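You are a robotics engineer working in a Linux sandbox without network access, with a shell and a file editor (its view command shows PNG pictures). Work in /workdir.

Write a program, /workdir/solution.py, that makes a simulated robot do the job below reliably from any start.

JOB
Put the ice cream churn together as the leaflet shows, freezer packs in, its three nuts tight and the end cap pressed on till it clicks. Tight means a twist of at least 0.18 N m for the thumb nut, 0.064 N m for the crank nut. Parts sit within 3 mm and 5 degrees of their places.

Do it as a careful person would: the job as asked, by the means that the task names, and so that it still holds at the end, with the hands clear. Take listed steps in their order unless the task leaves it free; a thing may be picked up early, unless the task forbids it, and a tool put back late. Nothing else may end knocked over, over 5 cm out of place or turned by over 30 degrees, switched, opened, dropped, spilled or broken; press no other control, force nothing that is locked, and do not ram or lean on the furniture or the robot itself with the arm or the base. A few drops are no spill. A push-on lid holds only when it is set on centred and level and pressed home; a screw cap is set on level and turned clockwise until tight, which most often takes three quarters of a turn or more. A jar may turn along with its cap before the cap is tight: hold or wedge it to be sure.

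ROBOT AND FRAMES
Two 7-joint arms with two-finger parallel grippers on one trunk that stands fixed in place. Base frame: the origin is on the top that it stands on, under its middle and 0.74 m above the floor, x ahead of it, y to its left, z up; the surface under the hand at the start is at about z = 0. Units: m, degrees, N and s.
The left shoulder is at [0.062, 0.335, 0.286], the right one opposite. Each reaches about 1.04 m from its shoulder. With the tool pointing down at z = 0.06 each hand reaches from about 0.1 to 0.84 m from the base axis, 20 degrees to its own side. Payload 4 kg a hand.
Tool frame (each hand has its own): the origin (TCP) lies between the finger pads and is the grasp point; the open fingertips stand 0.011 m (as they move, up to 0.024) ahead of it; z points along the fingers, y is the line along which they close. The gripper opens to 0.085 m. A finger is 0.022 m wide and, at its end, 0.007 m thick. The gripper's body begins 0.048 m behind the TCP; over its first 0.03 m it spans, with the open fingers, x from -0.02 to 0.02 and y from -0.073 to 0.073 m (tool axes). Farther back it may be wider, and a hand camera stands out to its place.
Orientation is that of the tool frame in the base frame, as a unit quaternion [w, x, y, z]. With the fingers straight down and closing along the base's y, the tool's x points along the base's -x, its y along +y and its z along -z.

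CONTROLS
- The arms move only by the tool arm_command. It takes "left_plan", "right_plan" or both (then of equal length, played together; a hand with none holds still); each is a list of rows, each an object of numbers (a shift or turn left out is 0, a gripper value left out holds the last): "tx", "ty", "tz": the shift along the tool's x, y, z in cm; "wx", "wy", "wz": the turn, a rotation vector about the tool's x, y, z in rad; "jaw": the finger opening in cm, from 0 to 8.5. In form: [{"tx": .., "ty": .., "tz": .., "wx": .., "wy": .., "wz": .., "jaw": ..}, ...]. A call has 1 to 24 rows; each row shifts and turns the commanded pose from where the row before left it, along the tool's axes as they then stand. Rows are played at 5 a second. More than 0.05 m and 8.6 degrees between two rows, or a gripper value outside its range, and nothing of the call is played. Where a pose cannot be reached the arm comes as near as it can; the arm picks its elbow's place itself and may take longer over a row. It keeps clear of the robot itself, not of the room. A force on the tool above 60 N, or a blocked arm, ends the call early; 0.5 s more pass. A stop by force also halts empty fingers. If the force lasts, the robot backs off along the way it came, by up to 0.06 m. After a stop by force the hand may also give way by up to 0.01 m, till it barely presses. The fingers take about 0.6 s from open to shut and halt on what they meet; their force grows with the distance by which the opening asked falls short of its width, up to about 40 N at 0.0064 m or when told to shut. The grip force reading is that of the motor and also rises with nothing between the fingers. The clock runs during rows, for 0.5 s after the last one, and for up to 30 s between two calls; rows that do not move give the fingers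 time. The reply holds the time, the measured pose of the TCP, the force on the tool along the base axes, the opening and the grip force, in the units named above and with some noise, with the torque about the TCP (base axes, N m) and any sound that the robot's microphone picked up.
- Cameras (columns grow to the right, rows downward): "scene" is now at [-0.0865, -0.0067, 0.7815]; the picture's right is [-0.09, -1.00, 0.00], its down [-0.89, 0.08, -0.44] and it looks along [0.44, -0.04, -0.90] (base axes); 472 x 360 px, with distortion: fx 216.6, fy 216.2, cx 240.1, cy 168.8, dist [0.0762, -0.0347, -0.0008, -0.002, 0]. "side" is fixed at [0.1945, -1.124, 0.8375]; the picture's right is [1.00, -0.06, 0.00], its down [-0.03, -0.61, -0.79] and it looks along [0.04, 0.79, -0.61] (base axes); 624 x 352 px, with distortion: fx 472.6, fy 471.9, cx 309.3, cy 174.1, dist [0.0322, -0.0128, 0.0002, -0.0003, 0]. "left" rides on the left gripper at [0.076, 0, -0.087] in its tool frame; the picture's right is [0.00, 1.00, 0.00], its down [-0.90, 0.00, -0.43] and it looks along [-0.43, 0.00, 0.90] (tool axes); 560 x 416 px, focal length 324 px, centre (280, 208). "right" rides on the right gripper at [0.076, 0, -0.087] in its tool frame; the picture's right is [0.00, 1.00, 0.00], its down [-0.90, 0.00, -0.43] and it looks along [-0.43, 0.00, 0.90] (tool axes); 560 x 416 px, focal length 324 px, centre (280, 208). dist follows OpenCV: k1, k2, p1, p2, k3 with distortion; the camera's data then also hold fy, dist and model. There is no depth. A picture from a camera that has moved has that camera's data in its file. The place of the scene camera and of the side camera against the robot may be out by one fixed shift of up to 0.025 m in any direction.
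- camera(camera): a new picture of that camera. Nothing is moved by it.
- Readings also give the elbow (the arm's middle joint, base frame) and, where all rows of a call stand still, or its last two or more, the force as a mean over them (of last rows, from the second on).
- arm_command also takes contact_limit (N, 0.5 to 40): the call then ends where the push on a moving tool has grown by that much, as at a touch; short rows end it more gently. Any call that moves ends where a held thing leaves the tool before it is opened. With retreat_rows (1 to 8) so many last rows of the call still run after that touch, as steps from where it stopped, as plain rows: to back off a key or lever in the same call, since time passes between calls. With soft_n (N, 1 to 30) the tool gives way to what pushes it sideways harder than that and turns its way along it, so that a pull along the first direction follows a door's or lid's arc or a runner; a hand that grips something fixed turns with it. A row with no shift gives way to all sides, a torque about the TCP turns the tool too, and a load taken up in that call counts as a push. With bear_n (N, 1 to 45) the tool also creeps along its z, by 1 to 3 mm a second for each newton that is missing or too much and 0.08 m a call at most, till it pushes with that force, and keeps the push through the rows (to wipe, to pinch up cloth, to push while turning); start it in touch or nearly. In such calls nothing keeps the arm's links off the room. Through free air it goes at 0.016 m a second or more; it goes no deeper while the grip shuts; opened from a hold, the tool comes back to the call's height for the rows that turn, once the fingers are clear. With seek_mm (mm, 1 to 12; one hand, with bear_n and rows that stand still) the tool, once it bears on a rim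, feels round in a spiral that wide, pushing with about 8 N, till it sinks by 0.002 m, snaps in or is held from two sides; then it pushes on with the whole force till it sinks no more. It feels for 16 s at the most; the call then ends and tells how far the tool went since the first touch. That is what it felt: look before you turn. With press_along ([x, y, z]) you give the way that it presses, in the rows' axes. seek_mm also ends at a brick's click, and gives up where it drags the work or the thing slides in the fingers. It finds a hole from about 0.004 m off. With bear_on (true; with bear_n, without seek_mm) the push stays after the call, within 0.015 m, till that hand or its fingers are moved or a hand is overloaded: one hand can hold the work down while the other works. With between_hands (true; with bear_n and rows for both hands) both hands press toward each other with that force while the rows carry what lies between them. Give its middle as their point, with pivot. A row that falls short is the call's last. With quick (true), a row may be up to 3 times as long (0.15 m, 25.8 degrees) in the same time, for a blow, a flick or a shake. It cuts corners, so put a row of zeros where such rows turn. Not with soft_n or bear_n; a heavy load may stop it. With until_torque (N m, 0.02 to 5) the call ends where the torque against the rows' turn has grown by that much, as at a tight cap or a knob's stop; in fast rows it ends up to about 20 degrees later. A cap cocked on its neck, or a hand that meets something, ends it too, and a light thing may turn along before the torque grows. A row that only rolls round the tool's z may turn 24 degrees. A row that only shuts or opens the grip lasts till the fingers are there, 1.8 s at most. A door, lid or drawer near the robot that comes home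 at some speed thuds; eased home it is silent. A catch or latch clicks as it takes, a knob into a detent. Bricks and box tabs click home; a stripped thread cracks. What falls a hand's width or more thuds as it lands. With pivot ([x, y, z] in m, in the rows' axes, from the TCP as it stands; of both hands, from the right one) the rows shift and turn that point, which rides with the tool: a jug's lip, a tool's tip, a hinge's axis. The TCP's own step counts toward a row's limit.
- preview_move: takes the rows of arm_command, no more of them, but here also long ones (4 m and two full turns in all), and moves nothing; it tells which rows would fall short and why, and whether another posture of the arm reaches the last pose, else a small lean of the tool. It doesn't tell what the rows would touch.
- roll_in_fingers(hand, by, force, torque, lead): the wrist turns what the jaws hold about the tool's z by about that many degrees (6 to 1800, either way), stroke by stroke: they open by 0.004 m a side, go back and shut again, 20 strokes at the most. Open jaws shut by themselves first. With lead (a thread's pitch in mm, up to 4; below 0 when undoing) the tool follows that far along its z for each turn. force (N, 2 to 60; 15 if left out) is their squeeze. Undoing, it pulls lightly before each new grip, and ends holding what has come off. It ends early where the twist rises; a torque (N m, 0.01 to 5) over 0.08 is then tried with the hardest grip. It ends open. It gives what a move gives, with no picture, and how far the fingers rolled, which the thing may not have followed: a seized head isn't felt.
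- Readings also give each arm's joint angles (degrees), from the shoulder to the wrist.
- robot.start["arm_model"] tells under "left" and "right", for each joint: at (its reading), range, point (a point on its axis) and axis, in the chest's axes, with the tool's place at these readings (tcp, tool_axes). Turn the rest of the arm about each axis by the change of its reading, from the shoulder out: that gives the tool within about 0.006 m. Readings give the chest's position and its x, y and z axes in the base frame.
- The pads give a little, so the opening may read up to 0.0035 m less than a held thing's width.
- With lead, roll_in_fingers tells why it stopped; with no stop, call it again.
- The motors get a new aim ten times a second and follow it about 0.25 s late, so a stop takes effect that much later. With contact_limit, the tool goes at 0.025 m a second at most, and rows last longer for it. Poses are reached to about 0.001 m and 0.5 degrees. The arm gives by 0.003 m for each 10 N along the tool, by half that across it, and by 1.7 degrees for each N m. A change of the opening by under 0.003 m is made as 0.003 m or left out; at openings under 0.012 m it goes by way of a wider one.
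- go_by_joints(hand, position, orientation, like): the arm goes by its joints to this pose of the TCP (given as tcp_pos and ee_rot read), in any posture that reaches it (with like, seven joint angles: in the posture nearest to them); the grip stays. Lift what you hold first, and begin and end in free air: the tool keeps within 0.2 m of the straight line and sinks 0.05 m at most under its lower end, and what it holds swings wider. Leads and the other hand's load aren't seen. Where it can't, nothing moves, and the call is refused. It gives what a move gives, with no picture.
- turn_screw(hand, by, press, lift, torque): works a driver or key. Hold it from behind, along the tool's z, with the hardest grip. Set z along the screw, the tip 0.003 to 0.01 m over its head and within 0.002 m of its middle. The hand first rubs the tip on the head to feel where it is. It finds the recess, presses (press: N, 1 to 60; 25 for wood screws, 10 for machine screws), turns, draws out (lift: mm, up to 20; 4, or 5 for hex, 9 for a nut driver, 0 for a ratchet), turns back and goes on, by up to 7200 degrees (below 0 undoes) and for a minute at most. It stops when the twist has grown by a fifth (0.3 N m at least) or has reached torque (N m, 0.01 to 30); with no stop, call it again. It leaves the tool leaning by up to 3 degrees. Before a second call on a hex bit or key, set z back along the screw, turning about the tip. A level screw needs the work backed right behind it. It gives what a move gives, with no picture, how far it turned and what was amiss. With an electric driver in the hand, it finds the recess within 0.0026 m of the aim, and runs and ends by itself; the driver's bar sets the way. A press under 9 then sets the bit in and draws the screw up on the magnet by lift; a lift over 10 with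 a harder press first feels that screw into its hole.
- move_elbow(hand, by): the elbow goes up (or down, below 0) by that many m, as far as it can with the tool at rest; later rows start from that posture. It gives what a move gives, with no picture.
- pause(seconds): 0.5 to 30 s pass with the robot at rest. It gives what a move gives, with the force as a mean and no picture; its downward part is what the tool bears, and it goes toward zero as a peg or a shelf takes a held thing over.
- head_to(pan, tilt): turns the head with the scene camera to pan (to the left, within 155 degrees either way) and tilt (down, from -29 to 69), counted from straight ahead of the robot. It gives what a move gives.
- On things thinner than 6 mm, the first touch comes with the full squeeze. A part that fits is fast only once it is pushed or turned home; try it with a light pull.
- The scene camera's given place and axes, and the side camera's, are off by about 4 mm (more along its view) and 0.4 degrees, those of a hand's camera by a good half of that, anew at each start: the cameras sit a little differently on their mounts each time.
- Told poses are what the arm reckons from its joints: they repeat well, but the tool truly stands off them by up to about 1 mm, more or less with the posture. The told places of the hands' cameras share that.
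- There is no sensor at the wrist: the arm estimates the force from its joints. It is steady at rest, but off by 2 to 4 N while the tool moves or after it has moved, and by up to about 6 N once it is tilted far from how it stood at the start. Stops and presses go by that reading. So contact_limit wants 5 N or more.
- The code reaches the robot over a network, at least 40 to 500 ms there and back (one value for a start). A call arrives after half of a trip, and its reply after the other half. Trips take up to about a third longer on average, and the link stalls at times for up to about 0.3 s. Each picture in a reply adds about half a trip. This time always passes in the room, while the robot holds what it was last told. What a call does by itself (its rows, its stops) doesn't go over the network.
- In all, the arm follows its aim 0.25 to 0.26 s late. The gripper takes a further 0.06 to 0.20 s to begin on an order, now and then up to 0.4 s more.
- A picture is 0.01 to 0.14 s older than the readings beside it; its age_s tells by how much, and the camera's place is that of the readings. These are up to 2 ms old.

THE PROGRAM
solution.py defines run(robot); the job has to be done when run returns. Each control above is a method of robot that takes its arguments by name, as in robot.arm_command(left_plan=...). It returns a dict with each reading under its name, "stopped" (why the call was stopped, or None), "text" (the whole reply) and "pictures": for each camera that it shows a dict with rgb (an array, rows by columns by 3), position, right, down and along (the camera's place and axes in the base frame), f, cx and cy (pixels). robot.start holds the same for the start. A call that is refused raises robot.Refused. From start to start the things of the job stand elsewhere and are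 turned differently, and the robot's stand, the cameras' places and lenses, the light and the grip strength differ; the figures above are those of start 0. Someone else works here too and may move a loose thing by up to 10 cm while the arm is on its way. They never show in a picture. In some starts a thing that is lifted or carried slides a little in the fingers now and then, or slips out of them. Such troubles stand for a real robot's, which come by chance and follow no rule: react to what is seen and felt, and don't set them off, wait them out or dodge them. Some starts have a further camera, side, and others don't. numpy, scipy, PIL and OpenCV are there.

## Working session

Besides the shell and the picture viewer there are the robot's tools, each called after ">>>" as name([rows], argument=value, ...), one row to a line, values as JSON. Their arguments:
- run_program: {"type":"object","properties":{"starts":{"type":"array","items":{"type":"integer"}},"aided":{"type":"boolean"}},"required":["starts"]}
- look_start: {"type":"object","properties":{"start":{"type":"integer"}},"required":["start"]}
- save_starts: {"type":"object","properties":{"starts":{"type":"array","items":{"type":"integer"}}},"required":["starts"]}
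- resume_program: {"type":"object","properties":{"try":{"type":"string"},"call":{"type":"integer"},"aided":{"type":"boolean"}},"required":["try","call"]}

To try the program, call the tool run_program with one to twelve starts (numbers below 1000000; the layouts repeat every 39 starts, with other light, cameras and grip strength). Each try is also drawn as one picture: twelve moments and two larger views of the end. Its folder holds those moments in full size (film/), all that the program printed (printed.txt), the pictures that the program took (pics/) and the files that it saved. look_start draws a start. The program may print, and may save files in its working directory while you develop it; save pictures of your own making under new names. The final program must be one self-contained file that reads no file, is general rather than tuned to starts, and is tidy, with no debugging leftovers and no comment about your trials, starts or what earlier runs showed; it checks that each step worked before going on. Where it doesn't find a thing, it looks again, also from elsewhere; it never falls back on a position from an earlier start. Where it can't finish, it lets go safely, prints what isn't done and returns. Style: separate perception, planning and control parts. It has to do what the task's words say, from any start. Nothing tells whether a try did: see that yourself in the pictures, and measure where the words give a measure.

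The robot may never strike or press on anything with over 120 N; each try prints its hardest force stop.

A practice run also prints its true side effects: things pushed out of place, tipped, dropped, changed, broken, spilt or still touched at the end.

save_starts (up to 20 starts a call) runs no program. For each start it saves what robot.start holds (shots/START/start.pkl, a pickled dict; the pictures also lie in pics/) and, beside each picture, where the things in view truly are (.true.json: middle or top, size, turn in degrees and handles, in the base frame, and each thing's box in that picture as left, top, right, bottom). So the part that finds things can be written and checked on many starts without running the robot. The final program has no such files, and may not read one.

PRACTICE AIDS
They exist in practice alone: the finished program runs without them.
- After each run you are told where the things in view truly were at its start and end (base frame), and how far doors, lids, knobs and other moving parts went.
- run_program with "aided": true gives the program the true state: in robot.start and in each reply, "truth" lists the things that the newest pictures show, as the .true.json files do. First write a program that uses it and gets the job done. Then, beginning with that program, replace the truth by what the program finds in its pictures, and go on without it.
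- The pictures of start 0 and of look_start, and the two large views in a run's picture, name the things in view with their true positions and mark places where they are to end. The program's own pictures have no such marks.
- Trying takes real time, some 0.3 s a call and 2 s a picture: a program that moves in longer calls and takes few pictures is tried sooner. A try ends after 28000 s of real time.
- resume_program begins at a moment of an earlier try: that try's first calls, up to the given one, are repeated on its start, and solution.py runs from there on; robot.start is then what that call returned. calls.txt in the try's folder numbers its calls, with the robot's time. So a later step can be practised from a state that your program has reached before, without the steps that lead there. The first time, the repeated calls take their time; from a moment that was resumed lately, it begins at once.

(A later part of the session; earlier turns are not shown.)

>>> run_program(starts=[197,198,199,201,203,209,215,218,221,229,231,232])

```text
start 197: the program ran to its end; ended at 1553 s after 508 calls; force stops 0; side effects: none; picture: runs/032_start197/film.png
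truly, at the start (base frame, m): churn tub middle [0.28, -0.034, 0.084], turned -12.0 degrees; cream can middle [0.424, 0.351, 0.067], turned -93.0 degrees; dasher shaft middle [0.462, 0.15, 0.101], turned -90.0 degrees; paddle middle [0.24, -0.31, 0.022], turned -45.0 degrees; paddle middle [0.388, -0.347, 0.022], turned -1.0 degrees; paddle middle [0.484, -0.306, 0.022], turned 100.0 degrees; can lid middle [0.28, 0.26, 0.019], turned -90.0 degrees; freezer pack middle [0.22, 0.15, 0.063], turned -90.0 degrees; freezer pack middle [0.28, 0.15, 0.063], turned -90.0 degrees; freezer pack middle [0.485, 0.213, 0.063], turned -161.0 degrees; freezer pack middle [0.384, 0.225, 0.063], turned 72.0 degrees; bridge middle [0.34, -0.215, 0.022], turned 0.0 degrees; bushing middle [0.225, -0.385, 0.017], turned -90.0 degrees; crank middle [0.385, -0.453, 0.04], turned -72.0 degrees; crank grip middle [0.466, -0.382, 0.031], turned 92.0 degrees; thumb nut middle [0.135, 0.213, 0.007], turned -95.0 degrees
truly, at the end (base frame, m): churn tub middle [0.281, -0.034, 0.084], turned -12.0 degrees; cream can middle [0.28, -0.033, 0.071], turned -149.0 degrees; dasher shaft middle [0.28, -0.034, 0.107], turned -162.0 degrees; paddle middle [0.28, -0.034, 0.105], turned 16.0 degrees; paddle middle [0.28, -0.034, 0.077], turned 17.0 degrees; paddle middle [0.28, -0.034, 0.049], turned -163.0 degrees; can lid middle [0.28, -0.034, 0.135], turned -120.0 degrees; freezer pack middle [0.246, 0.018, 0.067], turned -146.0 degrees; freezer pack middle [0.333, 0.0, 0.067], turned -57.0 degrees; freezer pack middle [0.315, -0.086, 0.067], turned -147.0 degrees; freezer pack middle [0.229, -0.067, 0.067], turned 123.0 degrees; bridge middle [0.28, -0.034, 0.153], turned -12.0 degrees;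 bushing middle [0.28, -0.034, 0.158], turned -57.0 degrees; crank middle [0.29, -0.067, 0.198], turned -72.0 degrees; crank grip middle [0.301, -0.101, 0.197], turned 147.0 degrees; thumb nut middle [0.382, -0.055, 0.164], turned -149.0 degrees
1 troubles

start 198: the program ran to its end; ended at 1415 s after 466 calls; force stops 0; side effects: none; picture: runs/032_start198/film.png
truly, at the start (base frame, m): churn tub middle [0.294, 0.26, 0.084], turned -83.0 degrees; cream can middle [0.441, 0.626, 0.067], turned -156.0 degrees; dasher shaft middle [0.466, 0.451, 0.101], turned -92.0 degrees; paddle middle [0.24, -0.01, 0.022], turned -45.0 degrees; paddle middle [0.34, -0.01, 0.022], turned -45.0 degrees; paddle middle [0.44, -0.01, 0.022], turned -45.0 degrees; can lid middle [0.061, 0.479, 0.011], turned 137.0 degrees; freezer pack middle [0.224, 0.458, 0.063], turned -92.0 degrees; freezer pack middle [0.284, 0.457, 0.063], turned -92.0 degrees; freezer pack middle [0.346, 0.625, 0.063], turned 96.0 degrees; freezer pack middle [0.404, 0.453, 0.063], turned -92.0 degrees; bridge middle [0.34, 0.085, 0.022], turned 0.0 degrees; bushing middle [0.457, -0.156, 0.017], turned -155.0 degrees; crank middle [0.386, -0.121, 0.04], turned 45.0 degrees; crank grip middle [0.468, -0.101, 0.031], turned 69.0 degrees; thumb nut middle [0.22, 0.659, 0.015], turned -166.0 degrees
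truly, at the end (base frame, m): churn tub middle [0.294, 0.259, 0.084], turned -83.0 degrees; cream can middle [0.295, 0.259, 0.071], turned 91.0 degrees; dasher shaft middle [0.294, 0.26, 0.107], turned -56.0 degrees; paddle middle [0.294, 0.26, 0.105], turned 32.0 degrees; paddle middle [0.294, 0.259, 0.077], turned 33.0 degrees; paddle middle [0.295, 0.259, 0.049], turned -57.0 degrees; can lid middle [0.294, 0.26, 0.135], turned 130.0 degrees; freezer pack middle [0.332, 0.309, 0.067], turned -38.0 degrees; freezer pack middle [0.245, 0.296, 0.067], turned -128.0 degrees; freezer pack middle [0.343, 0.221, 0.067], turned 53.0 degrees; freezer pack middle [0.256, 0.21, 0.067], turned 142.0 degrees; bridge middle [0.294, 0.26, 0.153], turned -83.0 degrees; bushing middle [0.294, 0.261, 0.158], turned -112.0 degrees; crank middle [0.274, 0.289, 0.198], turned 124.0 degrees; crank grip middle [0.255, 0.317, 0.197], turned 110.0 degrees; thumb nut middle [0.308, 0.156, 0.164], turned 161.0 degrees
0 troubles

start 199: the program ran to its end; ended at 1692 s after 570 calls; force stops 0; side effects: none; picture: runs/032_start199/film.png
truly, at the start (base frame, m): churn tub middle [0.288, -0.046, 0.084], turned -94.0 degrees; cream can middle [0.403, 0.312, 0.067], turned -80.0 degrees; dasher shaft middle [0.452, 0.138, 0.101], turned -90.0 degrees; paddle middle [0.207, -0.317, 0.022], turned -71.0 degrees; paddle middle [0.335, -0.328, 0.022], turned -43.0 degrees; paddle middle [0.435, -0.325, 0.022], turned -43.0 degrees; can lid middle [0.058, 0.17, 0.011], turned -119.0 degrees; freezer pack middle [0.21, 0.137, 0.063], turned -90.0 degrees; freezer pack middle [0.27, 0.137, 0.063], turned -90.0 degrees; freezer pack middle [0.309, 0.224, 0.063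], turned 110.0 degrees; freezer pack middle [0.458, 0.023, 0.011], turned -124.0 degrees; bridge middle [0.332, -0.233, 0.022], turned 2.0 degrees; bushing middle [0.222, -0.407, 0.017], turned -88.0 degrees; crank middle [0.379, -0.44, 0.04], turned 82.0 degrees; crank grip middle [0.431, -0.434, 0.031], turned -47.0 degrees; thumb nut middle [0.214, 0.337, 0.015], turned -90.0 degrees
truly, at the end (base frame, m): churn tub middle [0.288, -0.047, 0.084], turned -93.0 degrees; cream can middle [0.287, -0.046, 0.071], turned -129.0 degrees; paddle middle [0.287, -0.046, 0.049], turned -68.0 degrees; paddle middle [0.287, -0.045, 0.105], turned 20.0 degrees; paddle middle [0.287, -0.045, 0.077], turned 21.0 degrees; can lid middle [0.288, -0.046, 0.135], turned -167.0 degrees; freezer pack middle [0.241, -0.088, 0.067], turned 132.0 degrees; freezer pack middle [0.246, 0.0, 0.067], turned -138.0 degrees; freezer pack middle [0.329, -0.093, 0.067], turned 42.0 degrees; freezer pack middle [0.334, -0.006, 0.067], turned 132.0 degrees; bridge middle [0.288, -0.046, 0.153], turned 87.0 degrees; bushing middle [0.288, -0.046, 0.158], turned -64.0 degrees; crank middle [0.303, -0.076, 0.198], turned -64.0 degrees; crank grip middle [0.318, -0.107, 0.197], turned 48.0 degrees; thumb nut middle [0.282, -0.151, 0.164], turned -103.0 degrees; thumb nut middle [0.294, 0.057, 0.164], turned -119.0 degrees
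2 troubles

start 201: the program ran to its end; ended at 1499 s after 515 calls; force stops 0; side effects: none; picture: runs/032_start201/film.png
truly, at the start (base frame, m): churn tub middle [0.3, -0.136, 0.084], turned -89.0 degrees; cream can middle [0.478, 0.22, 0.067], turned -165.0 degrees; dasher shaft middle [0.462, 0.05, 0.101], turned -90.0 degrees; paddle middle [0.217, -0.418, 0.022], turned -44.0 degrees; paddle middle [0.317, -0.416, 0.022], turned -44.0 degrees; paddle middle [0.417, -0.413, 0.022], turned -44.0 degrees; can lid middle [0.212, 0.152, 0.019], turned -14.0 degrees; freezer pack middle [0.22, 0.05, 0.063], turned -90.0 degrees; freezer pack middle [0.447, -0.038, 0.055], turned -22.0 degrees; freezer pack middle [0.331, 0.152, 0.063], turned -159.0 degrees; freezer pack middle [0.37, 0.257, 0.063], turned -49.0 degrees; bridge middle [0.315, -0.321, 0.022], turned 1.0 degrees; bushing middle [0.502, -0.531, 0.009], turned 170.0 degrees; crank middle [0.296, -0.549, 0.04], turned -69.0 degrees; crank grip middle [0.36, -0.569, 0.031], turned 31.0 degrees; thumb nut middle [0.041, 0.183, 0.007], turned 159.0 degrees
truly, at the end (base frame, m): churn tub middle [0.299, -0.137, 0.084], turned -89.0 degrees; cream can middle [0.299, -0.138, 0.071], turned -161.0 degrees; dasher shaft middle [0.299, -0.137, 0.107], turned -107.0 degrees; paddle middle [0.298, -0.137, 0.105], turned -14.0 degrees; paddle middle [0.299, -0.137, 0.077], turned -14.0 degrees; paddle middle [0.299, -0.138, 0.049], turned -14.0 degrees; can lid middle [0.298, -0.137, 0.135], turned -54.0 degrees; freezer pack middle [0.341, -0.091, 0.067], turned 137.0 degrees; freezer pack middle [0.343, -0.18, 0.067], turned 45.0 degrees; freezer pack middle [0.253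, -0.094, 0.067], turned -133.0 degrees; freezer pack middle [0.256, -0.181, 0.067], turned -44.0 degrees; bridge middle [0.298, -0.137, 0.153], turned 91.0 degrees; bushing middle [0.298, -0.136, 0.158], turned -88.0 degrees; crank middle [0.308, -0.104, 0.198], turned 73.0 degrees; crank grip middle [0.318, -0.07, 0.197], turned 111.0 degrees; thumb nut middle [0.296, -0.033, 0.164], turned 108.0 degrees
3 troubles

start 203: the program ran to its end; ended at 1595 s after 530 calls; force stops 0; side effects: none; picture: runs/032_start203/film.png
truly, at the start (base frame, m): churn tub middle [0.322, -0.04, 0.084], turned 2.0 degrees; cream can middle [0.41, 0.308, 0.067], turned 29.0 degrees; dasher shaft middle [0.464, 0.16, 0.101], turned -90.0 degrees; paddle middle [0.229, -0.291, 0.022], turned -49.0 degrees; paddle middle [0.329, -0.298, 0.022], turned -49.0 degrees; paddle middle [0.444, -0.355, 0.022], turned -171.0 degrees; can lid middle [0.08, 0.191, 0.011], turned -91.0 degrees; freezer pack middle [0.222, 0.159, 0.063], turned -90.0 degrees; freezer pack middle [0.282, 0.159, 0.063], turned -90.0 degrees; freezer pack middle [0.342, 0.159, 0.063], turned -90.0 degrees; freezer pack middle [0.464, 0.212, 0.063], turned 16.0 degrees; bridge middle [0.336, -0.203, 0.022], turned -4.0 degrees; bushing middle [0.215, -0.438, 0.017], turned -178.0 degrees; crank middle [0.302, -0.383, 0.04], turned -4.0 degrees; crank grip middle [0.475, -0.262, 0.031], turned -154.0 degrees; thumb nut middle [0.202, 0.335, 0.015], turned -14.0 degrees
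truly, at the end (base frame, m): churn tub middle [0.323, -0.041, 0.084], turned 2.0 degrees; cream can middle [0.323, -0.04, 0.071], turned -31.0 degrees; dasher shaft middle [0.323, -0.041, 0.107], turned -157.0 degrees; paddle middle [0.323, -0.04, 0.049], turned -64.0 degrees; paddle middle [0.323, -0.04, 0.077], turned -64.0 degrees; paddle middle [0.323, -0.041, 0.105], turned -64.0 degrees; can lid middle [0.323, -0.041, 0.135], turned -133.0 degrees; freezer pack middle [0.365, 0.005, 0.067], turned -43.0 degrees; freezer pack middle [0.28, -0.086, 0.067], turned 137.0 degrees; freezer pack middle [0.369, -0.083, 0.067], turned -133.0 degrees; freezer pack middle [0.277, 0.002, 0.067], turned 47.0 degrees; bridge middle [0.323, -0.041, 0.153], turned 3.0 degrees; bushing middle [0.323, -0.041, 0.158], turned -177.0 degrees; crank middle [0.337, -0.073, 0.198], turned -67.0 degrees; crank grip middle [0.351, -0.105, 0.196], turned -95.0 degrees; thumb nut middle [0.219, -0.045, 0.164], turned -57.0 degrees
2 troubles

start 209: the program ran to its end; ended at 1845 s after 870 calls; force stops 0; side effects: none; picture: runs/032_start209/film.png
truly, at the start (base frame, m): churn tub middle [0.298, 0.058, 0.084], turned -88.0 degrees; cream can middle [0.394, 0.443, 0.067], turned 172.0 degrees; dasher shaft middle [0.462, 0.25, 0.101], turned -90.0 degrees; paddle middle [0.22, -0.209, 0.022], turned -45.0 degrees; paddle middle [0.39, -0.231, 0.022], turned -86.0 degrees; paddle middle [0.183, -0.356, 0.022], turned 88.0 degrees; can lid middle [0.28, 0.36, 0.019], turned -90.0 degrees; freezer pack middle [0.22, 0.25, 0.063], turned -90.0 degrees; freezer pack middle [0.487, 0.317, 0.063], turned -137.0 degrees; freezer pack middle [0.374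, 0.331, 0.063], turned -129.0 degrees; freezer pack middle [0.452, 0.165, 0.055], turned 164.0 degrees; bridge middle [0.32, -0.114, 0.022], turned 0.0 degrees; bushing middle [0.464, -0.38, 0.009], turned 56.0 degrees; crank middle [0.322, -0.376, 0.032], turned 176.0 degrees; crank grip middle [0.496, -0.32, 0.023], turned 68.0 degrees; thumb nut middle [0.225, 0.45, 0.015], turned -90.0 degrees
truly, at the end (base frame, m): churn tub middle [0.298, 0.057, 0.084], turned -88.0 degrees; cream can middle [0.298, 0.057, 0.071], turned 98.0 degrees; dasher shaft middle [0.298, 0.057, 0.107], turned -145.0 degrees; paddle middle [0.298, 0.058, 0.077], turned -55.0 degrees; paddle middle [0.298, 0.057, 0.049], turned -55.0 degrees; paddle middle [0.298, 0.057, 0.105], turned -145.0 degrees; can lid middle [0.299, 0.058, 0.135], turned -103.0 degrees; freezer pack middle [0.34, 0.102, 0.067], turned -43.0 degrees; freezer pack middle [0.253, 0.099, 0.067], turned -133.0 degrees; freezer pack middle [0.255, 0.011, 0.067], turned 137.0 degrees; freezer pack middle [0.343, 0.015, 0.067], turned -133.0 degrees; bridge middle [0.298, 0.057, 0.153], turned -88.0 degrees; bushing middle [0.464, -0.38, 0.009], turned 56.0 degrees; crank middle [0.322, -0.376, 0.032], turned 176.0 degrees; crank grip middle [0.496, -0.32, 0.023], turned 68.0 degrees; thumb nut middle [0.301, -0.047, 0.164], turned 164.0 degrees
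Stopped, because the thumb nut is nowhere to be seen. Not fitted: thumb nut, bushing, crank, crank grip, crank nut, end cap.
17 troubles

start 215: the program ran to its end; ended at 1563 s after 477 calls; force stops 0; side effects: none; picture: runs/032_start215/film.png
truly, at the start (base frame, m): churn tub middle [0.327, -0.038, 0.084], turned 95.0 degrees; cream can middle [0.435, 0.338, 0.067], turned 31.0 degrees; dasher shaft middle [0.451, 0.167, 0.101], turned -87.0 degrees; paddle middle [0.24, -0.31, 0.022], turned -45.0 degrees; paddle middle [0.34, -0.31, 0.022], turned -45.0 degrees; paddle middle [0.503, -0.504, 0.014], turned 156.0 degrees; can lid middle [0.263, 0.266, 0.019], turned -87.0 degrees; freezer pack middle [0.209, 0.153, 0.063], turned -87.0 degrees; freezer pack middle [0.269, 0.156, 0.063], turned -87.0 degrees; freezer pack middle [0.329, 0.16, 0.063], turned -87.0 degrees; freezer pack middle [0.468, 0.133, 0.063], turned 5.0 degrees; bridge middle [0.34, -0.215, 0.022], turned 0.0 degrees; bushing middle [0.225, -0.385, 0.017], turned -90.0 degrees; crank middle [0.225, -0.461, 0.04], turned -75.0 degrees; crank grip middle [0.465, -0.401, 0.031], turned 15.0 degrees; thumb nut middle [0.108, 0.187, 0.007], turned -156.0 degrees
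truly, at the end (base frame, m): churn tub middle [0.327, -0.039, 0.084], turned 95.0 degrees; cream can middle [0.327, -0.038, 0.071], turned -26.0 degrees; dasher shaft middle [0.327, -0.038, 0.107], turned -163.0 degrees; paddle middle [0.327, -0.038, 0.049], turned -75.0 degrees; paddle middle [0.327, -0.038, 0.105], turned 17.0 degrees; paddle middle [0.327, -0.038, 0.077], turned -164.0 degrees; can lid middle [0.327, -0.038, 0.135], turned -110.0 degrees; freezer pack middle [0.366, 0.009, 0.067], turned -40.0 degrees; freezer pack middle [0.375, -0.079, 0.067], turned -130.0 degrees; freezer pack middle [0.287, -0.086, 0.067], turned 139.0 degrees; freezer pack middle [0.28, 0.002, 0.067], turned 50.0 degrees; bridge middle [0.328, -0.039, 0.153], turned -85.0 degrees; bushing middle [0.327, -0.039, 0.158], turned -56.0 degrees; crank middle [0.337, -0.072, 0.198], turned -73.0 degrees; crank grip middle [0.348, -0.105, 0.197], turned 77.0 degrees; thumb nut middle [0.336, -0.142, 0.164], turned 142.0 degrees
1 troubles

start 218: the program ran to its end; ended at 1663 s after 559 calls; force stops 0; side effects: none; picture: runs/032_start218/film.png
truly, at the start (base frame, m): churn tub middle [0.314, -0.029, 0.084], turned 174.0 degrees; cream can middle [0.43, 0.305, 0.067], turned 156.0 degrees; dasher shaft middle [0.462, 0.15, 0.101], turned -90.0 degrees; paddle middle [0.188, -0.343, 0.022], turned 29.0 degrees; paddle middle [0.337, -0.312, 0.022], turned -45.0 degrees; paddle middle [0.486, -0.326, 0.022], turned -79.0 degrees; can lid middle [0.026, 0.177, 0.011], turned -99.0 degrees; freezer pack middle [0.22, 0.15, 0.063], turned -90.0 degrees; freezer pack middle [0.316, 0.267, 0.063], turned -122.0 degrees; freezer pack middle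 [0.342, 0.343, 0.063], turned 97.0 degrees; freezer pack middle [0.308, 0.201, 0.063], turned -14.0 degrees; bridge middle [0.337, -0.217, 0.022], turned 0.0 degrees; bushing middle [0.233, -0.432, 0.017], turned 87.0 degrees; crank middle [0.349, -0.428, 0.04], turned 156.0 degrees; crank grip middle [0.482, -0.25, 0.031], turned -107.0 degrees; thumb nut middle [0.177, 0.35, 0.007], turned 79.0 degrees
truly, at the end (base frame, m): churn tub middle [0.314, -0.03, 0.084], turned 174.0 degrees; cream can middle [0.313, -0.029, 0.071], turned 105.0 degrees; dasher shaft middle [0.313, -0.03, 0.107], turned -154.0 degrees; paddle middle [0.313, -0.03, 0.105], turned 29.0 degrees; paddle middle [0.313, -0.03, 0.077], turned 27.0 degrees; paddle middle [0.313, -0.029, 0.049], turned -62.0 degrees; can lid middle [0.313, -0.03, 0.135], turned -131.0 degrees; freezer pack middle [0.266, -0.069, 0.067], turned -51.0 degrees; freezer pack middle [0.362, 0.008, 0.067], turned 129.0 degrees; freezer pack middle [0.274, 0.018, 0.067], turned 39.0 degrees; freezer pack middle [0.353, -0.078, 0.067], turned 40.0 degrees; bridge middle [0.313, -0.03, 0.153], turned -6.0 degrees; bushing middle [0.313, -0.03, 0.158], turned 55.0 degrees; crank middle [0.328, -0.061, 0.198], turned -64.0 degrees; crank grip middle [0.344, -0.092, 0.197], turned -99.0 degrees; thumb nut middle [0.417, -0.041, 0.164], turned 43.0 degrees
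2 troubles

start 221: the program ran to its end; ended at 1745 s after 594 calls; force stops 0; side effects: none; picture: runs/032_start221/film.png
truly, at the start (base frame, m): churn tub middle [0.28, -0.14, 0.084], turned -172.0 degrees; cream can middle [0.428, 0.211, 0.067], turned 80.0 degrees; dasher shaft middle [0.448, 0.036, 0.101], turned -91.0 degrees; paddle middle [0.213, -0.4, 0.022], turned 34.0 degrees; paddle middle [0.34, -0.41, 0.022], turned -45.0 degrees; paddle middle [0.504, -0.421, 0.02], turned 54.0 degrees; can lid middle [0.268, 0.148, 0.019], turned -91.0 degrees; freezer pack middle [0.206, 0.039, 0.063], turned -91.0 degrees; freezer pack middle [0.556, 0.112, 0.027], turned 167.0 degrees; freezer pack middle [0.389, 0.116, 0.063], turned -157.0 degrees; freezer pack middle [0.386, 0.037, 0.063], turned -91.0 degrees; bridge middle [0.34, -0.315, 0.022], turned 0.0 degrees; bushing middle [0.225, -0.485, 0.017], turned -90.0 degrees; crank middle [0.319, -0.497, 0.04], turned 0.0 degrees; crank grip middle [0.451, -0.515, 0.031], turned -15.0 degrees; thumb nut middle [0.076, 0.169, 0.007], turned -25.0 degrees
truly, at the end (base frame, m): churn tub middle [0.279, -0.141, 0.084], turned -173.0 degrees; cream can middle [0.279, -0.142, 0.071], turned 103.0 degrees; dasher shaft middle [0.279, -0.142, 0.107], turned -109.0 degrees; paddle middle [0.279, -0.142, 0.105], turned 67.0 degrees; paddle middle [0.279, -0.142, 0.077], turned -23.0 degrees; paddle middle [0.279, -0.142, 0.049], turned 68.0 degrees; can lid middle [0.278, -0.142, 0.135], turned -114.0 degrees; freezer pack middle [0.329, -0.18, 0.067], turned 52.0 degrees; freezer pack middle [0.23, -0.103, 0.067], turned 52.0 degrees; freezer pack middle [0.24, -0.19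, 0.067], turned 142.0 degrees; freezer pack middle [0.317, -0.092, 0.067], turned -38.0 degrees; bridge middle [0.278, -0.141, 0.153], turned 7.0 degrees; bushing middle [0.279, -0.141, 0.158], turned -52.0 degrees; crank middle [0.29, -0.108, 0.198], turned 71.0 degrees; crank grip middle [0.3, -0.075, 0.197], turned 37.0 degrees; thumb nut middle [0.382, -0.128, 0.164], turned -35.0 degrees
1 troubles

start 229: the program ran to its end; ended at 1715 s after 531 calls; force stops 0; side effects: none; picture: runs/032_start229/film.png
truly, at the start (base frame, m): churn tub middle [0.273, -0.045, 0.084], turned -91.0 degrees; cream can middle [0.455, 0.315, 0.067], turned -54.0 degrees; dasher shaft middle [0.459, 0.148, 0.101], turned -92.0 degrees; paddle middle [0.24, -0.31, 0.022], turned -45.0 degrees; paddle middle [0.34, -0.31, 0.022], turned -45.0 degrees; paddle middle [0.505, -0.425, 0.019], turned -48.0 degrees; can lid middle [0.297, 0.263, 0.019], turned 135.0 degrees; freezer pack middle [0.217, 0.156, 0.063], turned -92.0 degrees; freezer pack middle [0.277, 0.154, 0.063], turned -92.0 degrees; freezer pack middle [0.337, 0.152, 0.063], turned -92.0 degrees; freezer pack middle [0.432, 0.214, 0.063], turned 43.0 degrees; bridge middle [0.34, -0.215, 0.022], turned 0.0 degrees; bushing middle [0.327, -0.463, 0.017], turned -140.0 degrees; crank middle [0.319, -0.397, 0.04], turned 0.0 degrees; crank grip middle [0.399, -0.418, 0.031], turned -178.0 degrees; thumb nut middle [0.141, 0.246, 0.007], turned 13.0 degrees
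truly, at the end (base frame, m): churn tub middle [0.273, -0.045, 0.084], turned -91.0 degrees; cream can middle [0.273, -0.044, 0.071], turned -116.0 degrees; dasher shaft middle [0.273, -0.044, 0.107], turned -145.0 degrees; paddle middle [0.273, -0.044, 0.049], turned -59.0 degrees; paddle middle [0.273, -0.044, 0.105], turned 30.0 degrees; paddle middle [0.273, -0.044, 0.077], turned 30.0 degrees; can lid middle [0.273, -0.045, 0.135], turned 118.0 degrees; freezer pack middle [0.317, -0.089, 0.067], turned -136.0 degrees; freezer pack middle [0.228, -0.087, 0.067], turned -46.0 degrees; freezer pack middle [0.231, 0.0, 0.067], turned -136.0 degrees; freezer pack middle [0.318, -0.001, 0.067], turned 134.0 degrees; bridge middle [0.274, -0.044, 0.153], turned 89.0 degrees; bushing middle [0.274, -0.045, 0.158], turned -61.0 degrees; crank middle [0.293, -0.073, 0.198], turned -55.0 degrees; crank grip middle [0.313, -0.101, 0.197], turned -128.0 degrees; thumb nut middle [0.275, 0.059, 0.164], turned 13.0 degrees
2 troubles

start 231: the program ran to its end; ended at 1623 s after 576 calls; force stops 0; side effects: none; picture: runs/032_start231/film.png
truly, at the start (base frame, m): churn tub middle [0.274, -0.032, 0.084], turned -90.0 degrees; cream can middle [0.397, 0.355, 0.067], turned -13.0 degrees; dasher shaft middle [0.462, 0.15, 0.101], turned -90.0 degrees; paddle middle [0.24, -0.31, 0.022], turned -45.0 degrees; paddle middle [0.34, -0.31, 0.022], turned -45.0 degrees; paddle middle [0.44, -0.31, 0.022], turned -45.0 degrees; can lid middle [0.284, 0.246, 0.019], turned 89.0 degrees; freezer pack middle [0.116, 0.132, 0.011], turned -83.0 degrees; freezer pack middle [0.433, 0.235, 0.063], turned 169.0 degrees; freezer pack middle [0.566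, 0.266, 0.027], turned 140.0 degrees; freezer pack middle [0.474, 0.067, 0.055], turned 179.0 degrees; bridge middle [0.34, -0.215, 0.022], turned 0.0 degrees; bushing middle [0.225, -0.385, 0.017], turned -90.0 degrees; crank middle [0.33, -0.429, 0.04], turned -130.0 degrees; crank grip middle [0.428, -0.414, 0.031], turned 135.0 degrees; thumb nut middle [0.173, 0.277, 0.007], turned 92.0 degrees
truly, at the end (base frame, m): churn tub middle [0.274, -0.033, 0.084], turned -90.0 degrees; cream can middle [0.274, -0.032, 0.071], turned -74.0 degrees; dasher shaft middle [0.274, -0.031, 0.107], turned -167.0 degrees; paddle middle [0.274, -0.031, 0.049], turned 15.0 degrees; paddle middle [0.274, -0.031, 0.105], turned 15.0 degrees; paddle middle [0.274, -0.031, 0.077], turned 15.0 degrees; can lid middle [0.275, -0.032, 0.135], turned 70.0 degrees; freezer pack middle [0.319, 0.01, 0.067], turned -46.0 degrees; freezer pack middle [0.23, -0.077, 0.067], turned 135.0 degrees; freezer pack middle [0.318, -0.077, 0.067], turned -135.0 degrees; freezer pack middle [0.231, 0.012, 0.067], turned -136.0 degrees; bridge middle [0.274, -0.032, 0.153], turned 90.0 degrees; bushing middle [0.274, -0.032, 0.158], turned -58.0 degrees; crank middle [0.282, -0.064, 0.198], turned -77.0 degrees; crank grip middle [0.29, -0.097, 0.197], turned -147.0 degrees; thumb nut middle [0.275, 0.071, 0.164], turned 79.0 degrees
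0 troubles

start 232: the program ran to its end; ended at 1623 s after 483 calls; force stops 0; side effects: none; picture: runs/032_start232/film.png
truly, at the start (base frame, m): churn tub middle [0.28, 0.054, 0.084], turned -85.0 degrees; cream can middle [0.402, 0.427, 0.067], turned 102.0 degrees; dasher shaft middle [0.462, 0.25, 0.101], turned -90.0 degrees; paddle middle [0.468, -0.381, 0.02], turned -66.0 degrees; paddle middle [0.34, -0.21, 0.022], turned -45.0 degrees; paddle middle [0.475, -0.211, 0.022], turned 95.0 degrees; can lid middle [0.241, 0.368, 0.019], turned 102.0 degrees; freezer pack middle [0.172, 0.267, 0.055], turned -88.0 degrees; freezer pack middle [0.436, 0.176, 0.055], turned -11.0 degrees; freezer pack middle [0.34, 0.25, 0.063], turned -90.0 degrees; freezer pack middle [0.339, 0.323, 0.063], turned -173.0 degrees; bridge middle [0.34, -0.115, 0.022], turned 0.0 degrees; bushing middle [0.235, -0.239, 0.017], turned 91.0 degrees; crank middle [0.319, -0.297, 0.04], turned 0.0 degrees; crank grip middle [0.201, -0.378, 0.023], turned 54.0 degrees; thumb nut middle [0.225, 0.45, 0.015], turned -90.0 degrees
truly, at the end (base frame, m): churn tub middle [0.28, 0.055, 0.084], turned -86.0 degrees; cream can middle [0.279, 0.054, 0.071], turned 31.0 degrees; dasher shaft middle [0.28, 0.054, 0.107], turned -148.0 degrees; paddle middle [0.28, 0.054, 0.105], turned 30.0 degrees; paddle middle [0.279, 0.054, 0.049], turned -62.0 degrees; paddle middle [0.279, 0.054, 0.077], turned 119.0 degrees; can lid middle [0.28, 0.054, 0.135], turned 91.0 degrees; freezer pack middle [0.24, 0.008, 0.067], turned -41.0 degrees; freezer pack middle [0.326, 0.014, 0.067], turned 49.0 degrees; freezer pack middle [0.321, 0.102, 0.067], turned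 139.0 degrees; freezer pack middle [0.233, 0.094, 0.067], turned -131.0 degrees; bridge middle [0.28, 0.054, 0.153], turned 94.0 degrees; bushing middle [0.28, 0.054, 0.158], turned 126.0 degrees; crank middle [0.309, 0.073, 0.198], turned 32.0 degrees; crank grip middle [0.338, 0.092, 0.197], turned 53.0 degrees; thumb nut middle [0.272, 0.158, 0.164], turned -158.0 degrees
0 troubles
```

```bash
cd /workdir; ls; for r in runs/032_*; do echo "-- $r"; awk '/^== step/{st=$3" "$4} /TROUBLE/{print st": "substr($0,1,160)}' $r/log.txt; done
```

```text
__pycache__
build.sh
dev
log.txt
pics
runs
shots
solution.py
src
start0
tmp
-- runs/032_start197
3 paddle:   TROUBLE 78 v20 the left hand missed its grip
-- runs/032_start198
-- runs/032_start199
4 paddle:   TROUBLE 98 v22 the right hand missed its grip
10 freezer:   TROUBLE 249 v45 the left arm refused a move: it found no way there; nothing moved
-- runs/032_start201
6 lid:   TROUBLE 141 v30 the lid slipped out of the fingers
6 lid:   TROUBLE 159 v35 the lid slipped out of the fingers
14 bushing:   TROUBLE 371 v74 the bushing slipped out of the fingers
-- runs/032_start203
3 paddle:   TROUBLE 77 v20 the left hand missed its grip
15 crank:   TROUBLE 389 v74 the crank slipped out of the fingers
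-- runs/032_start209
5 paddle:   TROUBLE 116 v26 the left hand missed its grip
5 paddle:   TROUBLE 123 v28 the left hand missed its grip
5 paddle:   TROUBLE 130 v30 the left hand missed its grip
5 paddle:   TROUBLE 144 v33 the paddle slipped out of the fingers
5 paddle:   TROUBLE 163 v38 the right hand missed its grip
8 freezer:   TROUBLE 232 v49 the freezer pack slipped out of the fingers
12 thumb:   TROUBLE 351 v69 the thumb nut slipped out of the fingers
13 thumb:   TROUBLE 420 v84 the left arm refused a move: it found no way there; nothing moved
13 thumb:   TROUBLE 443 v87 the right arm refused a move: it found no way there; nothing moved
13 thumb:   TROUBLE 445 v87 the thumb nut slipped out of the fingers
13 thumb:   TROUBLE 477 v92 the thumb nut slipped out of the fingers
13 thumb:   TROUBLE 548 v124 the thumb nut is nowhere to be seen
13 thumb:   TROUBLE 612 v152 the thumb nut is nowhere to be seen
13 thumb:   TROUBLE 676 v180 the thumb nut is nowhere to be seen
13 thumb:   TROUBLE 740 v208 the thumb nut is nowhere to be seen
13 thumb:   TROUBLE 804 v236 the thumb nut is nowhere to be seen
13 thumb:   TROUBLE 868 v264 the thumb nut is nowhere to be seen
-- runs/032_start215
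13 thumb:   TROUBLE 291 v54 the right hand missed its grip
-- runs/032_start218
9 freezer:   TROUBLE 202 v38 the freezer pack slipped out of the fingers
13 thumb:   TROUBLE 362 v67 the thumb nut slipped out of the fingers
-- runs/032_start221
5 paddle:   TROUBLE 144 v30 the paddle does not go into its place
-- runs/032_start229
3 paddle:   TROUBLE 72 v19 the left hand missed its grip
15 crank:   TROUBLE 377 v72 the crank slipped out of the fingers
-- runs/032_start231
-- runs/032_start232
```

```bash
cd /workdir; wc -l src/*.py; cat build.sh; ls runs/032_start209 | head -50; wc -l runs/032_start209/log.txt
```

```text
    18 src/00_head.py
   231 src/10_geometry.py
    58 src/20_shapes.py
   211 src/25_parts.py
   194 src/30_fit.py
    43 src/35_mount.py
   256 src/40_find.py
   266 src/45_scene.py
    74 src/50_kinematics.py
   191 src/55_space.py
   502 src/60_grasp.py
   183 src/70_arm.py
   287 src/75_worker.py
   389 src/80_job.py
  2903 total
#!/bin/bash
cd /workdir; cat src/*.py "$@" > solution.py
calls.txt
film
film.png
log.txt
pics
printed.txt
solution.py
state01.pkl
state02.pkl
state03.pkl
state04.pkl
state05.pkl
state05r.pkl
state05rr.pkl
state05rrr.pkl
state05rrrr.pkl
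state05rrrrr.pkl
state06.pkl
state07.pkl
state08.pkl
state08r.pkl
state09.pkl
state10.pkl
state11.pkl
state12.pkl
state12r.pkl
state13.pkl
state13r.pkl
state13rr.pkl
state13rrr.pkl
state13rrrr.pkl
state13rrrrr.pkl
state13rrrrrr.pkl
v001.pkl
v002.pkl
v003.pkl
v004.pkl
v005.pkl
v006.pkl
v007.pkl
v008.pkl
v009.pkl
v010.pkl
v011.pkl
v012.pkl
v013.pkl
v014.pkl
v015.pkl
v016.pkl
v017.pkl
328 runs/032_start209/log.txt
```

```bash
cd /workdir; awk '/^== step 12/{p=1} p' runs/032_start209/log.txt | cut -c1-220 | head -120
```

```text
== step 12 thumb nut call 328 t 696 real 1008 rss 220
  plan left [283.9 450.3 15.0] pitch -10 hold 0 cost 2.77 to [350.0 420.0 8.0] tilt 0 2.1s
  update v67 thumb nut True [0.1 -0.2 0.0][-0.0 -0.0 -0.0] tilt 8.74e-05 score 0.913
  plan left [284.1 450.1 15.0] pitch -10 hold 0 cost 1.9 to [350.0 420.0 8.0] tilt 0 1.1s
  close left w 25.2
  grip 336 w 25.2 [0.7 -0.2 0.9][-0.1 0.1 -0.0]
  inhand v68 [-0.7 -0.0 1.1][-0.0 -0.2 0.0] sup 0.809 123
  plan left [350.0 420.0 15.0] pitch 0 hold 0 cost 0.649 final 0.2s
  update v69 thumb nut True [0.7 0.5 0.0][-0.0 0.0 0.0] tilt 7.42e-05 score 0.901
  plan left [350.7 420.5 15.0] pitch 0 hold 0 cost 0.657 final 0.2s
  close left w 25.2
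  grip 349 w 25.2 [0.0 -0.3 -0.0][-0.5 -0.6 -0.3]
  # 351 go_b l {} F [1.0 0.5 -0.2]  stopped (left hand): the held thing left the tool; the commanded pose is now the measured one
  TROUBLE 351 v69 the thumb nut slipped out of the fingers
  swing left [11.8 21.4 -1.1 114.6 0.0 43.8 -0.9] [56.6 22.9 0.0 91.6 -0.7 65.2 2.2]
  found v73 thumb nut [512.6 286.3 6.9] tilt 180 0.88
== step 12 thumb nut call 361 t 755 real 1072 rss 220
  plan left [223.9 450.2 15.0] pitch -20 hold 0 cost 3.42 to [350.0 420.0 8.0] tilt 0 1.7s
  update v74 thumb nut True [0.0 -0.3 -0.0][0.0 -0.0 0.0] tilt 0.000125 score 0.899
  plan left [224.0 449.9 15.0] pitch -20 hold 0 cost 2.99 to [350.0 420.0 8.0] tilt 0 1.0s
  close left w 25.9
  grip 368 w 25.9 [1.2 0.6 0.1][0.5 -0.2 0.1]
  inhand v75 [0.3 0.0 0.4][-0.0 0.2 -0.0] sup 0.822 132
  # 373 arm_ l {'contact_limit': 7} F [0.1 0.4 0.7]  stopped in row 7 (left hand): the force on the tool changed by as much as was asked; the commanded pose now lies on the row's line, as far along as the tool got
  plan left [350.0 420.0 15.0] pitch 0 hold 0 cost 0.665 final 0.2s
  update v76 thumb nut True [0.6 0.7 0.0][0.0 -0.0 0.0] tilt 4.04e-05 score 0.894
  plan left [350.6 420.7 15.0] pitch 0 hold 0 cost 0.658 final 0.2s
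  close left w 25.9
  grip 381 w 25.9 [0.2 -0.1 -0.1][-0.2 -0.2 0.2]
  inhand v77 [0.1 0.1 0.4][0.1 -0.8 0.0] sup 0.795 143
    refit v77 tub [-0.6 -0.7 -0.0][-0.0 -0.0 0.2] sup 0.693 190
    refit v77 can [0.3 0.0 -0.0][-0.0 0.0 0.0] sup 0.835 13
    refit v77 shaft [0.0 0.0 0.0][0.0 0.0 0.0] sup 0 0
    refit v77 bridge [0.3 0.9 0.0][-0.0 0.0 -0.1] sup 0.742 106
  # 389 arm_ l {'contact_limit': 7} F [0.3 1.5 2.2]  stopped in row 4 (left hand): the force on the tool changed by as much as was asked; the commanded pose now lies on the row's line, as far along as the tool got
  lower True short 3.89 [0.1 -0.2 3.9][-0.1 -0.1 -0.0]
  inhand v78 [-0.5 -0.1 -1.8][-0.0 0.2 0.0] sup 0.8 145
  press 5 False [0.0 0.3 -3.8][0.1 -0.3 -88.3] [1.0 1.3 0.2]
  roll (540 False) True [0.6 0.5 -1.3][-0.3 3.5 179.4] z 182 t 858
  roll (540 False) True [0.7 0.0 -1.2][-0.6 -0.6 -0.1] z 183 t 905
  roll (540 False) True [0.2 -0.4 -0.5][0.3 -0.6 -0.2] z 184 t 952
  # 405 roll l {'by': 540, 'force': 15, 'torque': 0.22, 'lead': 1.0} F [1.0 1.0 -0.6]  fingers rolled: 352.0|strokes: 4|stopped: the twist at the wrist rose to the torque asked for
  roll (352 True) True [0.3 -0.2 -0.4][-0.4 -0.6 30.3] z 184 t 994
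  # 408 roll l {'by': 60, 'force': 15, 'torque': 0.29700000000000004, 'lead': 1.0} F [0.8 0.8 -0.2]  fingers rolled: 60.0|strokes: 3
  roll (60 False) True [-0.3 -0.1 -0.1][-0.2 -0.3 -61.0] z 184 t 1.01e+03
    refit v83 tub [-0.3 -0.2 -0.0][-0.0 0.0 -0.1] sup 0.708 235
    refit v83 can [0.0 0.0 0.0][0.0 0.0 0.0] sup 0 0
    refit v83 shaft [0.0 0.0 0.0][0.0 0.0 0.0] sup 0 0
    refit v83 bridge [-0.0 -1.0 0.0][-0.0 -0.0 0.0] sup 0.841 171
  measure v83 thumb nut [0.2 -0.6 -0.9][0.1 0.1 -0.0] sup 0.794 105
== step 13 thumb nut call 410 t 1014 real 1614 rss 268
  plan left [512.6 286.3 6.9] pitch -135 hold 0 cost 15.3 to [531.2 386.9 14.6] tilt 90 2.8s
  update v84 thumb nut True [-0.3 -0.0 -0.0][0.1 -0.2 -1.0] tilt 180 score 0.879
  plan left [512.4 286.3 6.9] pitch -135 hold 0 cost 15.8 to [448.8 406.9 22.6] tilt 90 3.3s
  close left w 25.5
  grip 418 w 25.5 [-0.2 0.0 0.3][-0.0 -0.3 -0.1]
  REFUSED go_by_joints it found no way there; nothing moved
  TROUBLE 420 v84 the left arm refused a move: it found no way there; nothing moved
  preview every row is in reach
  inhand v85 [-0.8 0.0 2.0][0.0 0.7 -0.0] sup 0.73 205
  # 427 arm_ l {'contact_limit': 7} F [2.0 0.1 3.4]  stopped in row 7 (left hand): the force on the tool changed by as much as was asked; the commanded pose now lies on the row's line, as far along as the tool got
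  plan right [450.0 400.0 20.7] pitch -38 hold 0 cost 8.76 to [450.0 400.0 8.0] tilt 0 0.8s
  update v86 thumb nut True [-11.9 0.4 0.1][16.2 -88.7 -0.3] tilt 90.6 score 0.875
  update v87 thumb nut True [-11.8 0.2 0.3][0.5 0.1 0.2] tilt 90.6 score 0.861
  plan right [438.3 400.3 21.0] pitch -38 hold 0 cost 7.45 to [430.0 400.0 8.0] tilt 0 0.9s
  close right w 25.5
  grip 441 w 25.5 [0.5 -0.2 0.9][0.1 0.2 -0.1]
  REFUSED go_by_joints it found no way there; nothing moved
  TROUBLE 443 v87 the right arm refused a move: it found no way there; nothing moved
  preview every row is in reach
  # 445 arm_ r {} F [-1.8 -0.8 1.6]  stopped in row 24 (right hand): the held thing left the tool; the commanded pose is now the measured one
  TROUBLE 445 v87 the thumb nut slipped out of the fingers
  swing right [60.1 67.0 22.4 52.0 -67.8 52.0 -75.9] [52.8 66.7 -0.0 48.0 -39.7 44.8 -109.3]
  found v88 thumb nut [450.3 411.1 20.7] tilt 89.7 0.812
== step 13 thumb nut call 449 t 1119 real 1729 rss 268
  plan left [450.3 411.1 20.7] pitch 60 hold 0 cost 9.17 to [450.0 420.0 8.0] tilt 0 0.7s
  update v89 thumb nut True [-1.2 -1.0 0.1][4.4 3.0 -0.7] tilt 91.1 score 0.864
  update v90 thumb nut True [-0.2 -0.7 0.6][-0.4 1.0 -0.4] tilt 90.7 score 0.841
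  plan left [450.1 410.4 21.2] pitch 60 hold 0 cost 8.56 to [450.0 420.0 8.0] tilt 0 0.7s
  close left w 25.9
  grip 460 w 25.9 [0.5 -0.1 -0.2][-0.2 -0.1 -0.2]
  inhand v91 [-0.5 -0.0 1.0][-0.0 1.0 0.0] sup 0.761 145
  plan left [450.0 420.0 15.0] pitch 0 hold 0 cost 1.22 final 0.2s
  update v92 thumb nut True [0.8 1.3 0.0][-0.0 -0.0 -0.0] tilt 8.52e-05 score 0.885
  plan left [450.8 421.3 15.0] pitch 0 hold 0 cost 0.392 final 0.2s
  close left w 25.9
  grip 475 w 25.9 [-0.4 -0.0 0.7][-0.3 -0.1 0.2]
  # 477 go_b l {} F [0.9 -0.4 -1.0]  heard: thud|stopped (left hand): the held thing left the tool; the commanded pose is now the measured one
  TROUBLE 477 v92 the thumb nut slipped out of the fingers
  swing left [11.1 16.3 -2.7 116.4 1.0 47.1 87.2] [35.7 3.2 0.0 117.8 -0.3 58.7 67.6]
  TROUBLE 548 v124 the thumb nut is nowhere to be seen
== step 13 thumb nut call 548 t 1295 real 1900 rss 282
  TROUBLE 612 v152 the thumb nut is nowhere to be seen
== step 13 thumb nut call 612 t 1402 real 1994 rss 283
  TROUBLE 676 v180 the thumb nut is nowhere to be seen
== step 13 thumb nut call 676 t 1510 real 2090 rss 285
  TROUBLE 740 v208 the thumb nut is nowhere to be seen
== step 13 thumb nut call 740 t 1619 real 2186 rss 286
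  TROUBLE 804 v236 the thumb nut is nowhere to be seen
== step 13 thumb nut call 804 t 1727 real 2284 rss 286
  TROUBLE 868 v264 the thumb nut is nowhere to be seen
== end 870 t 1845 real 2386 rss 293
```

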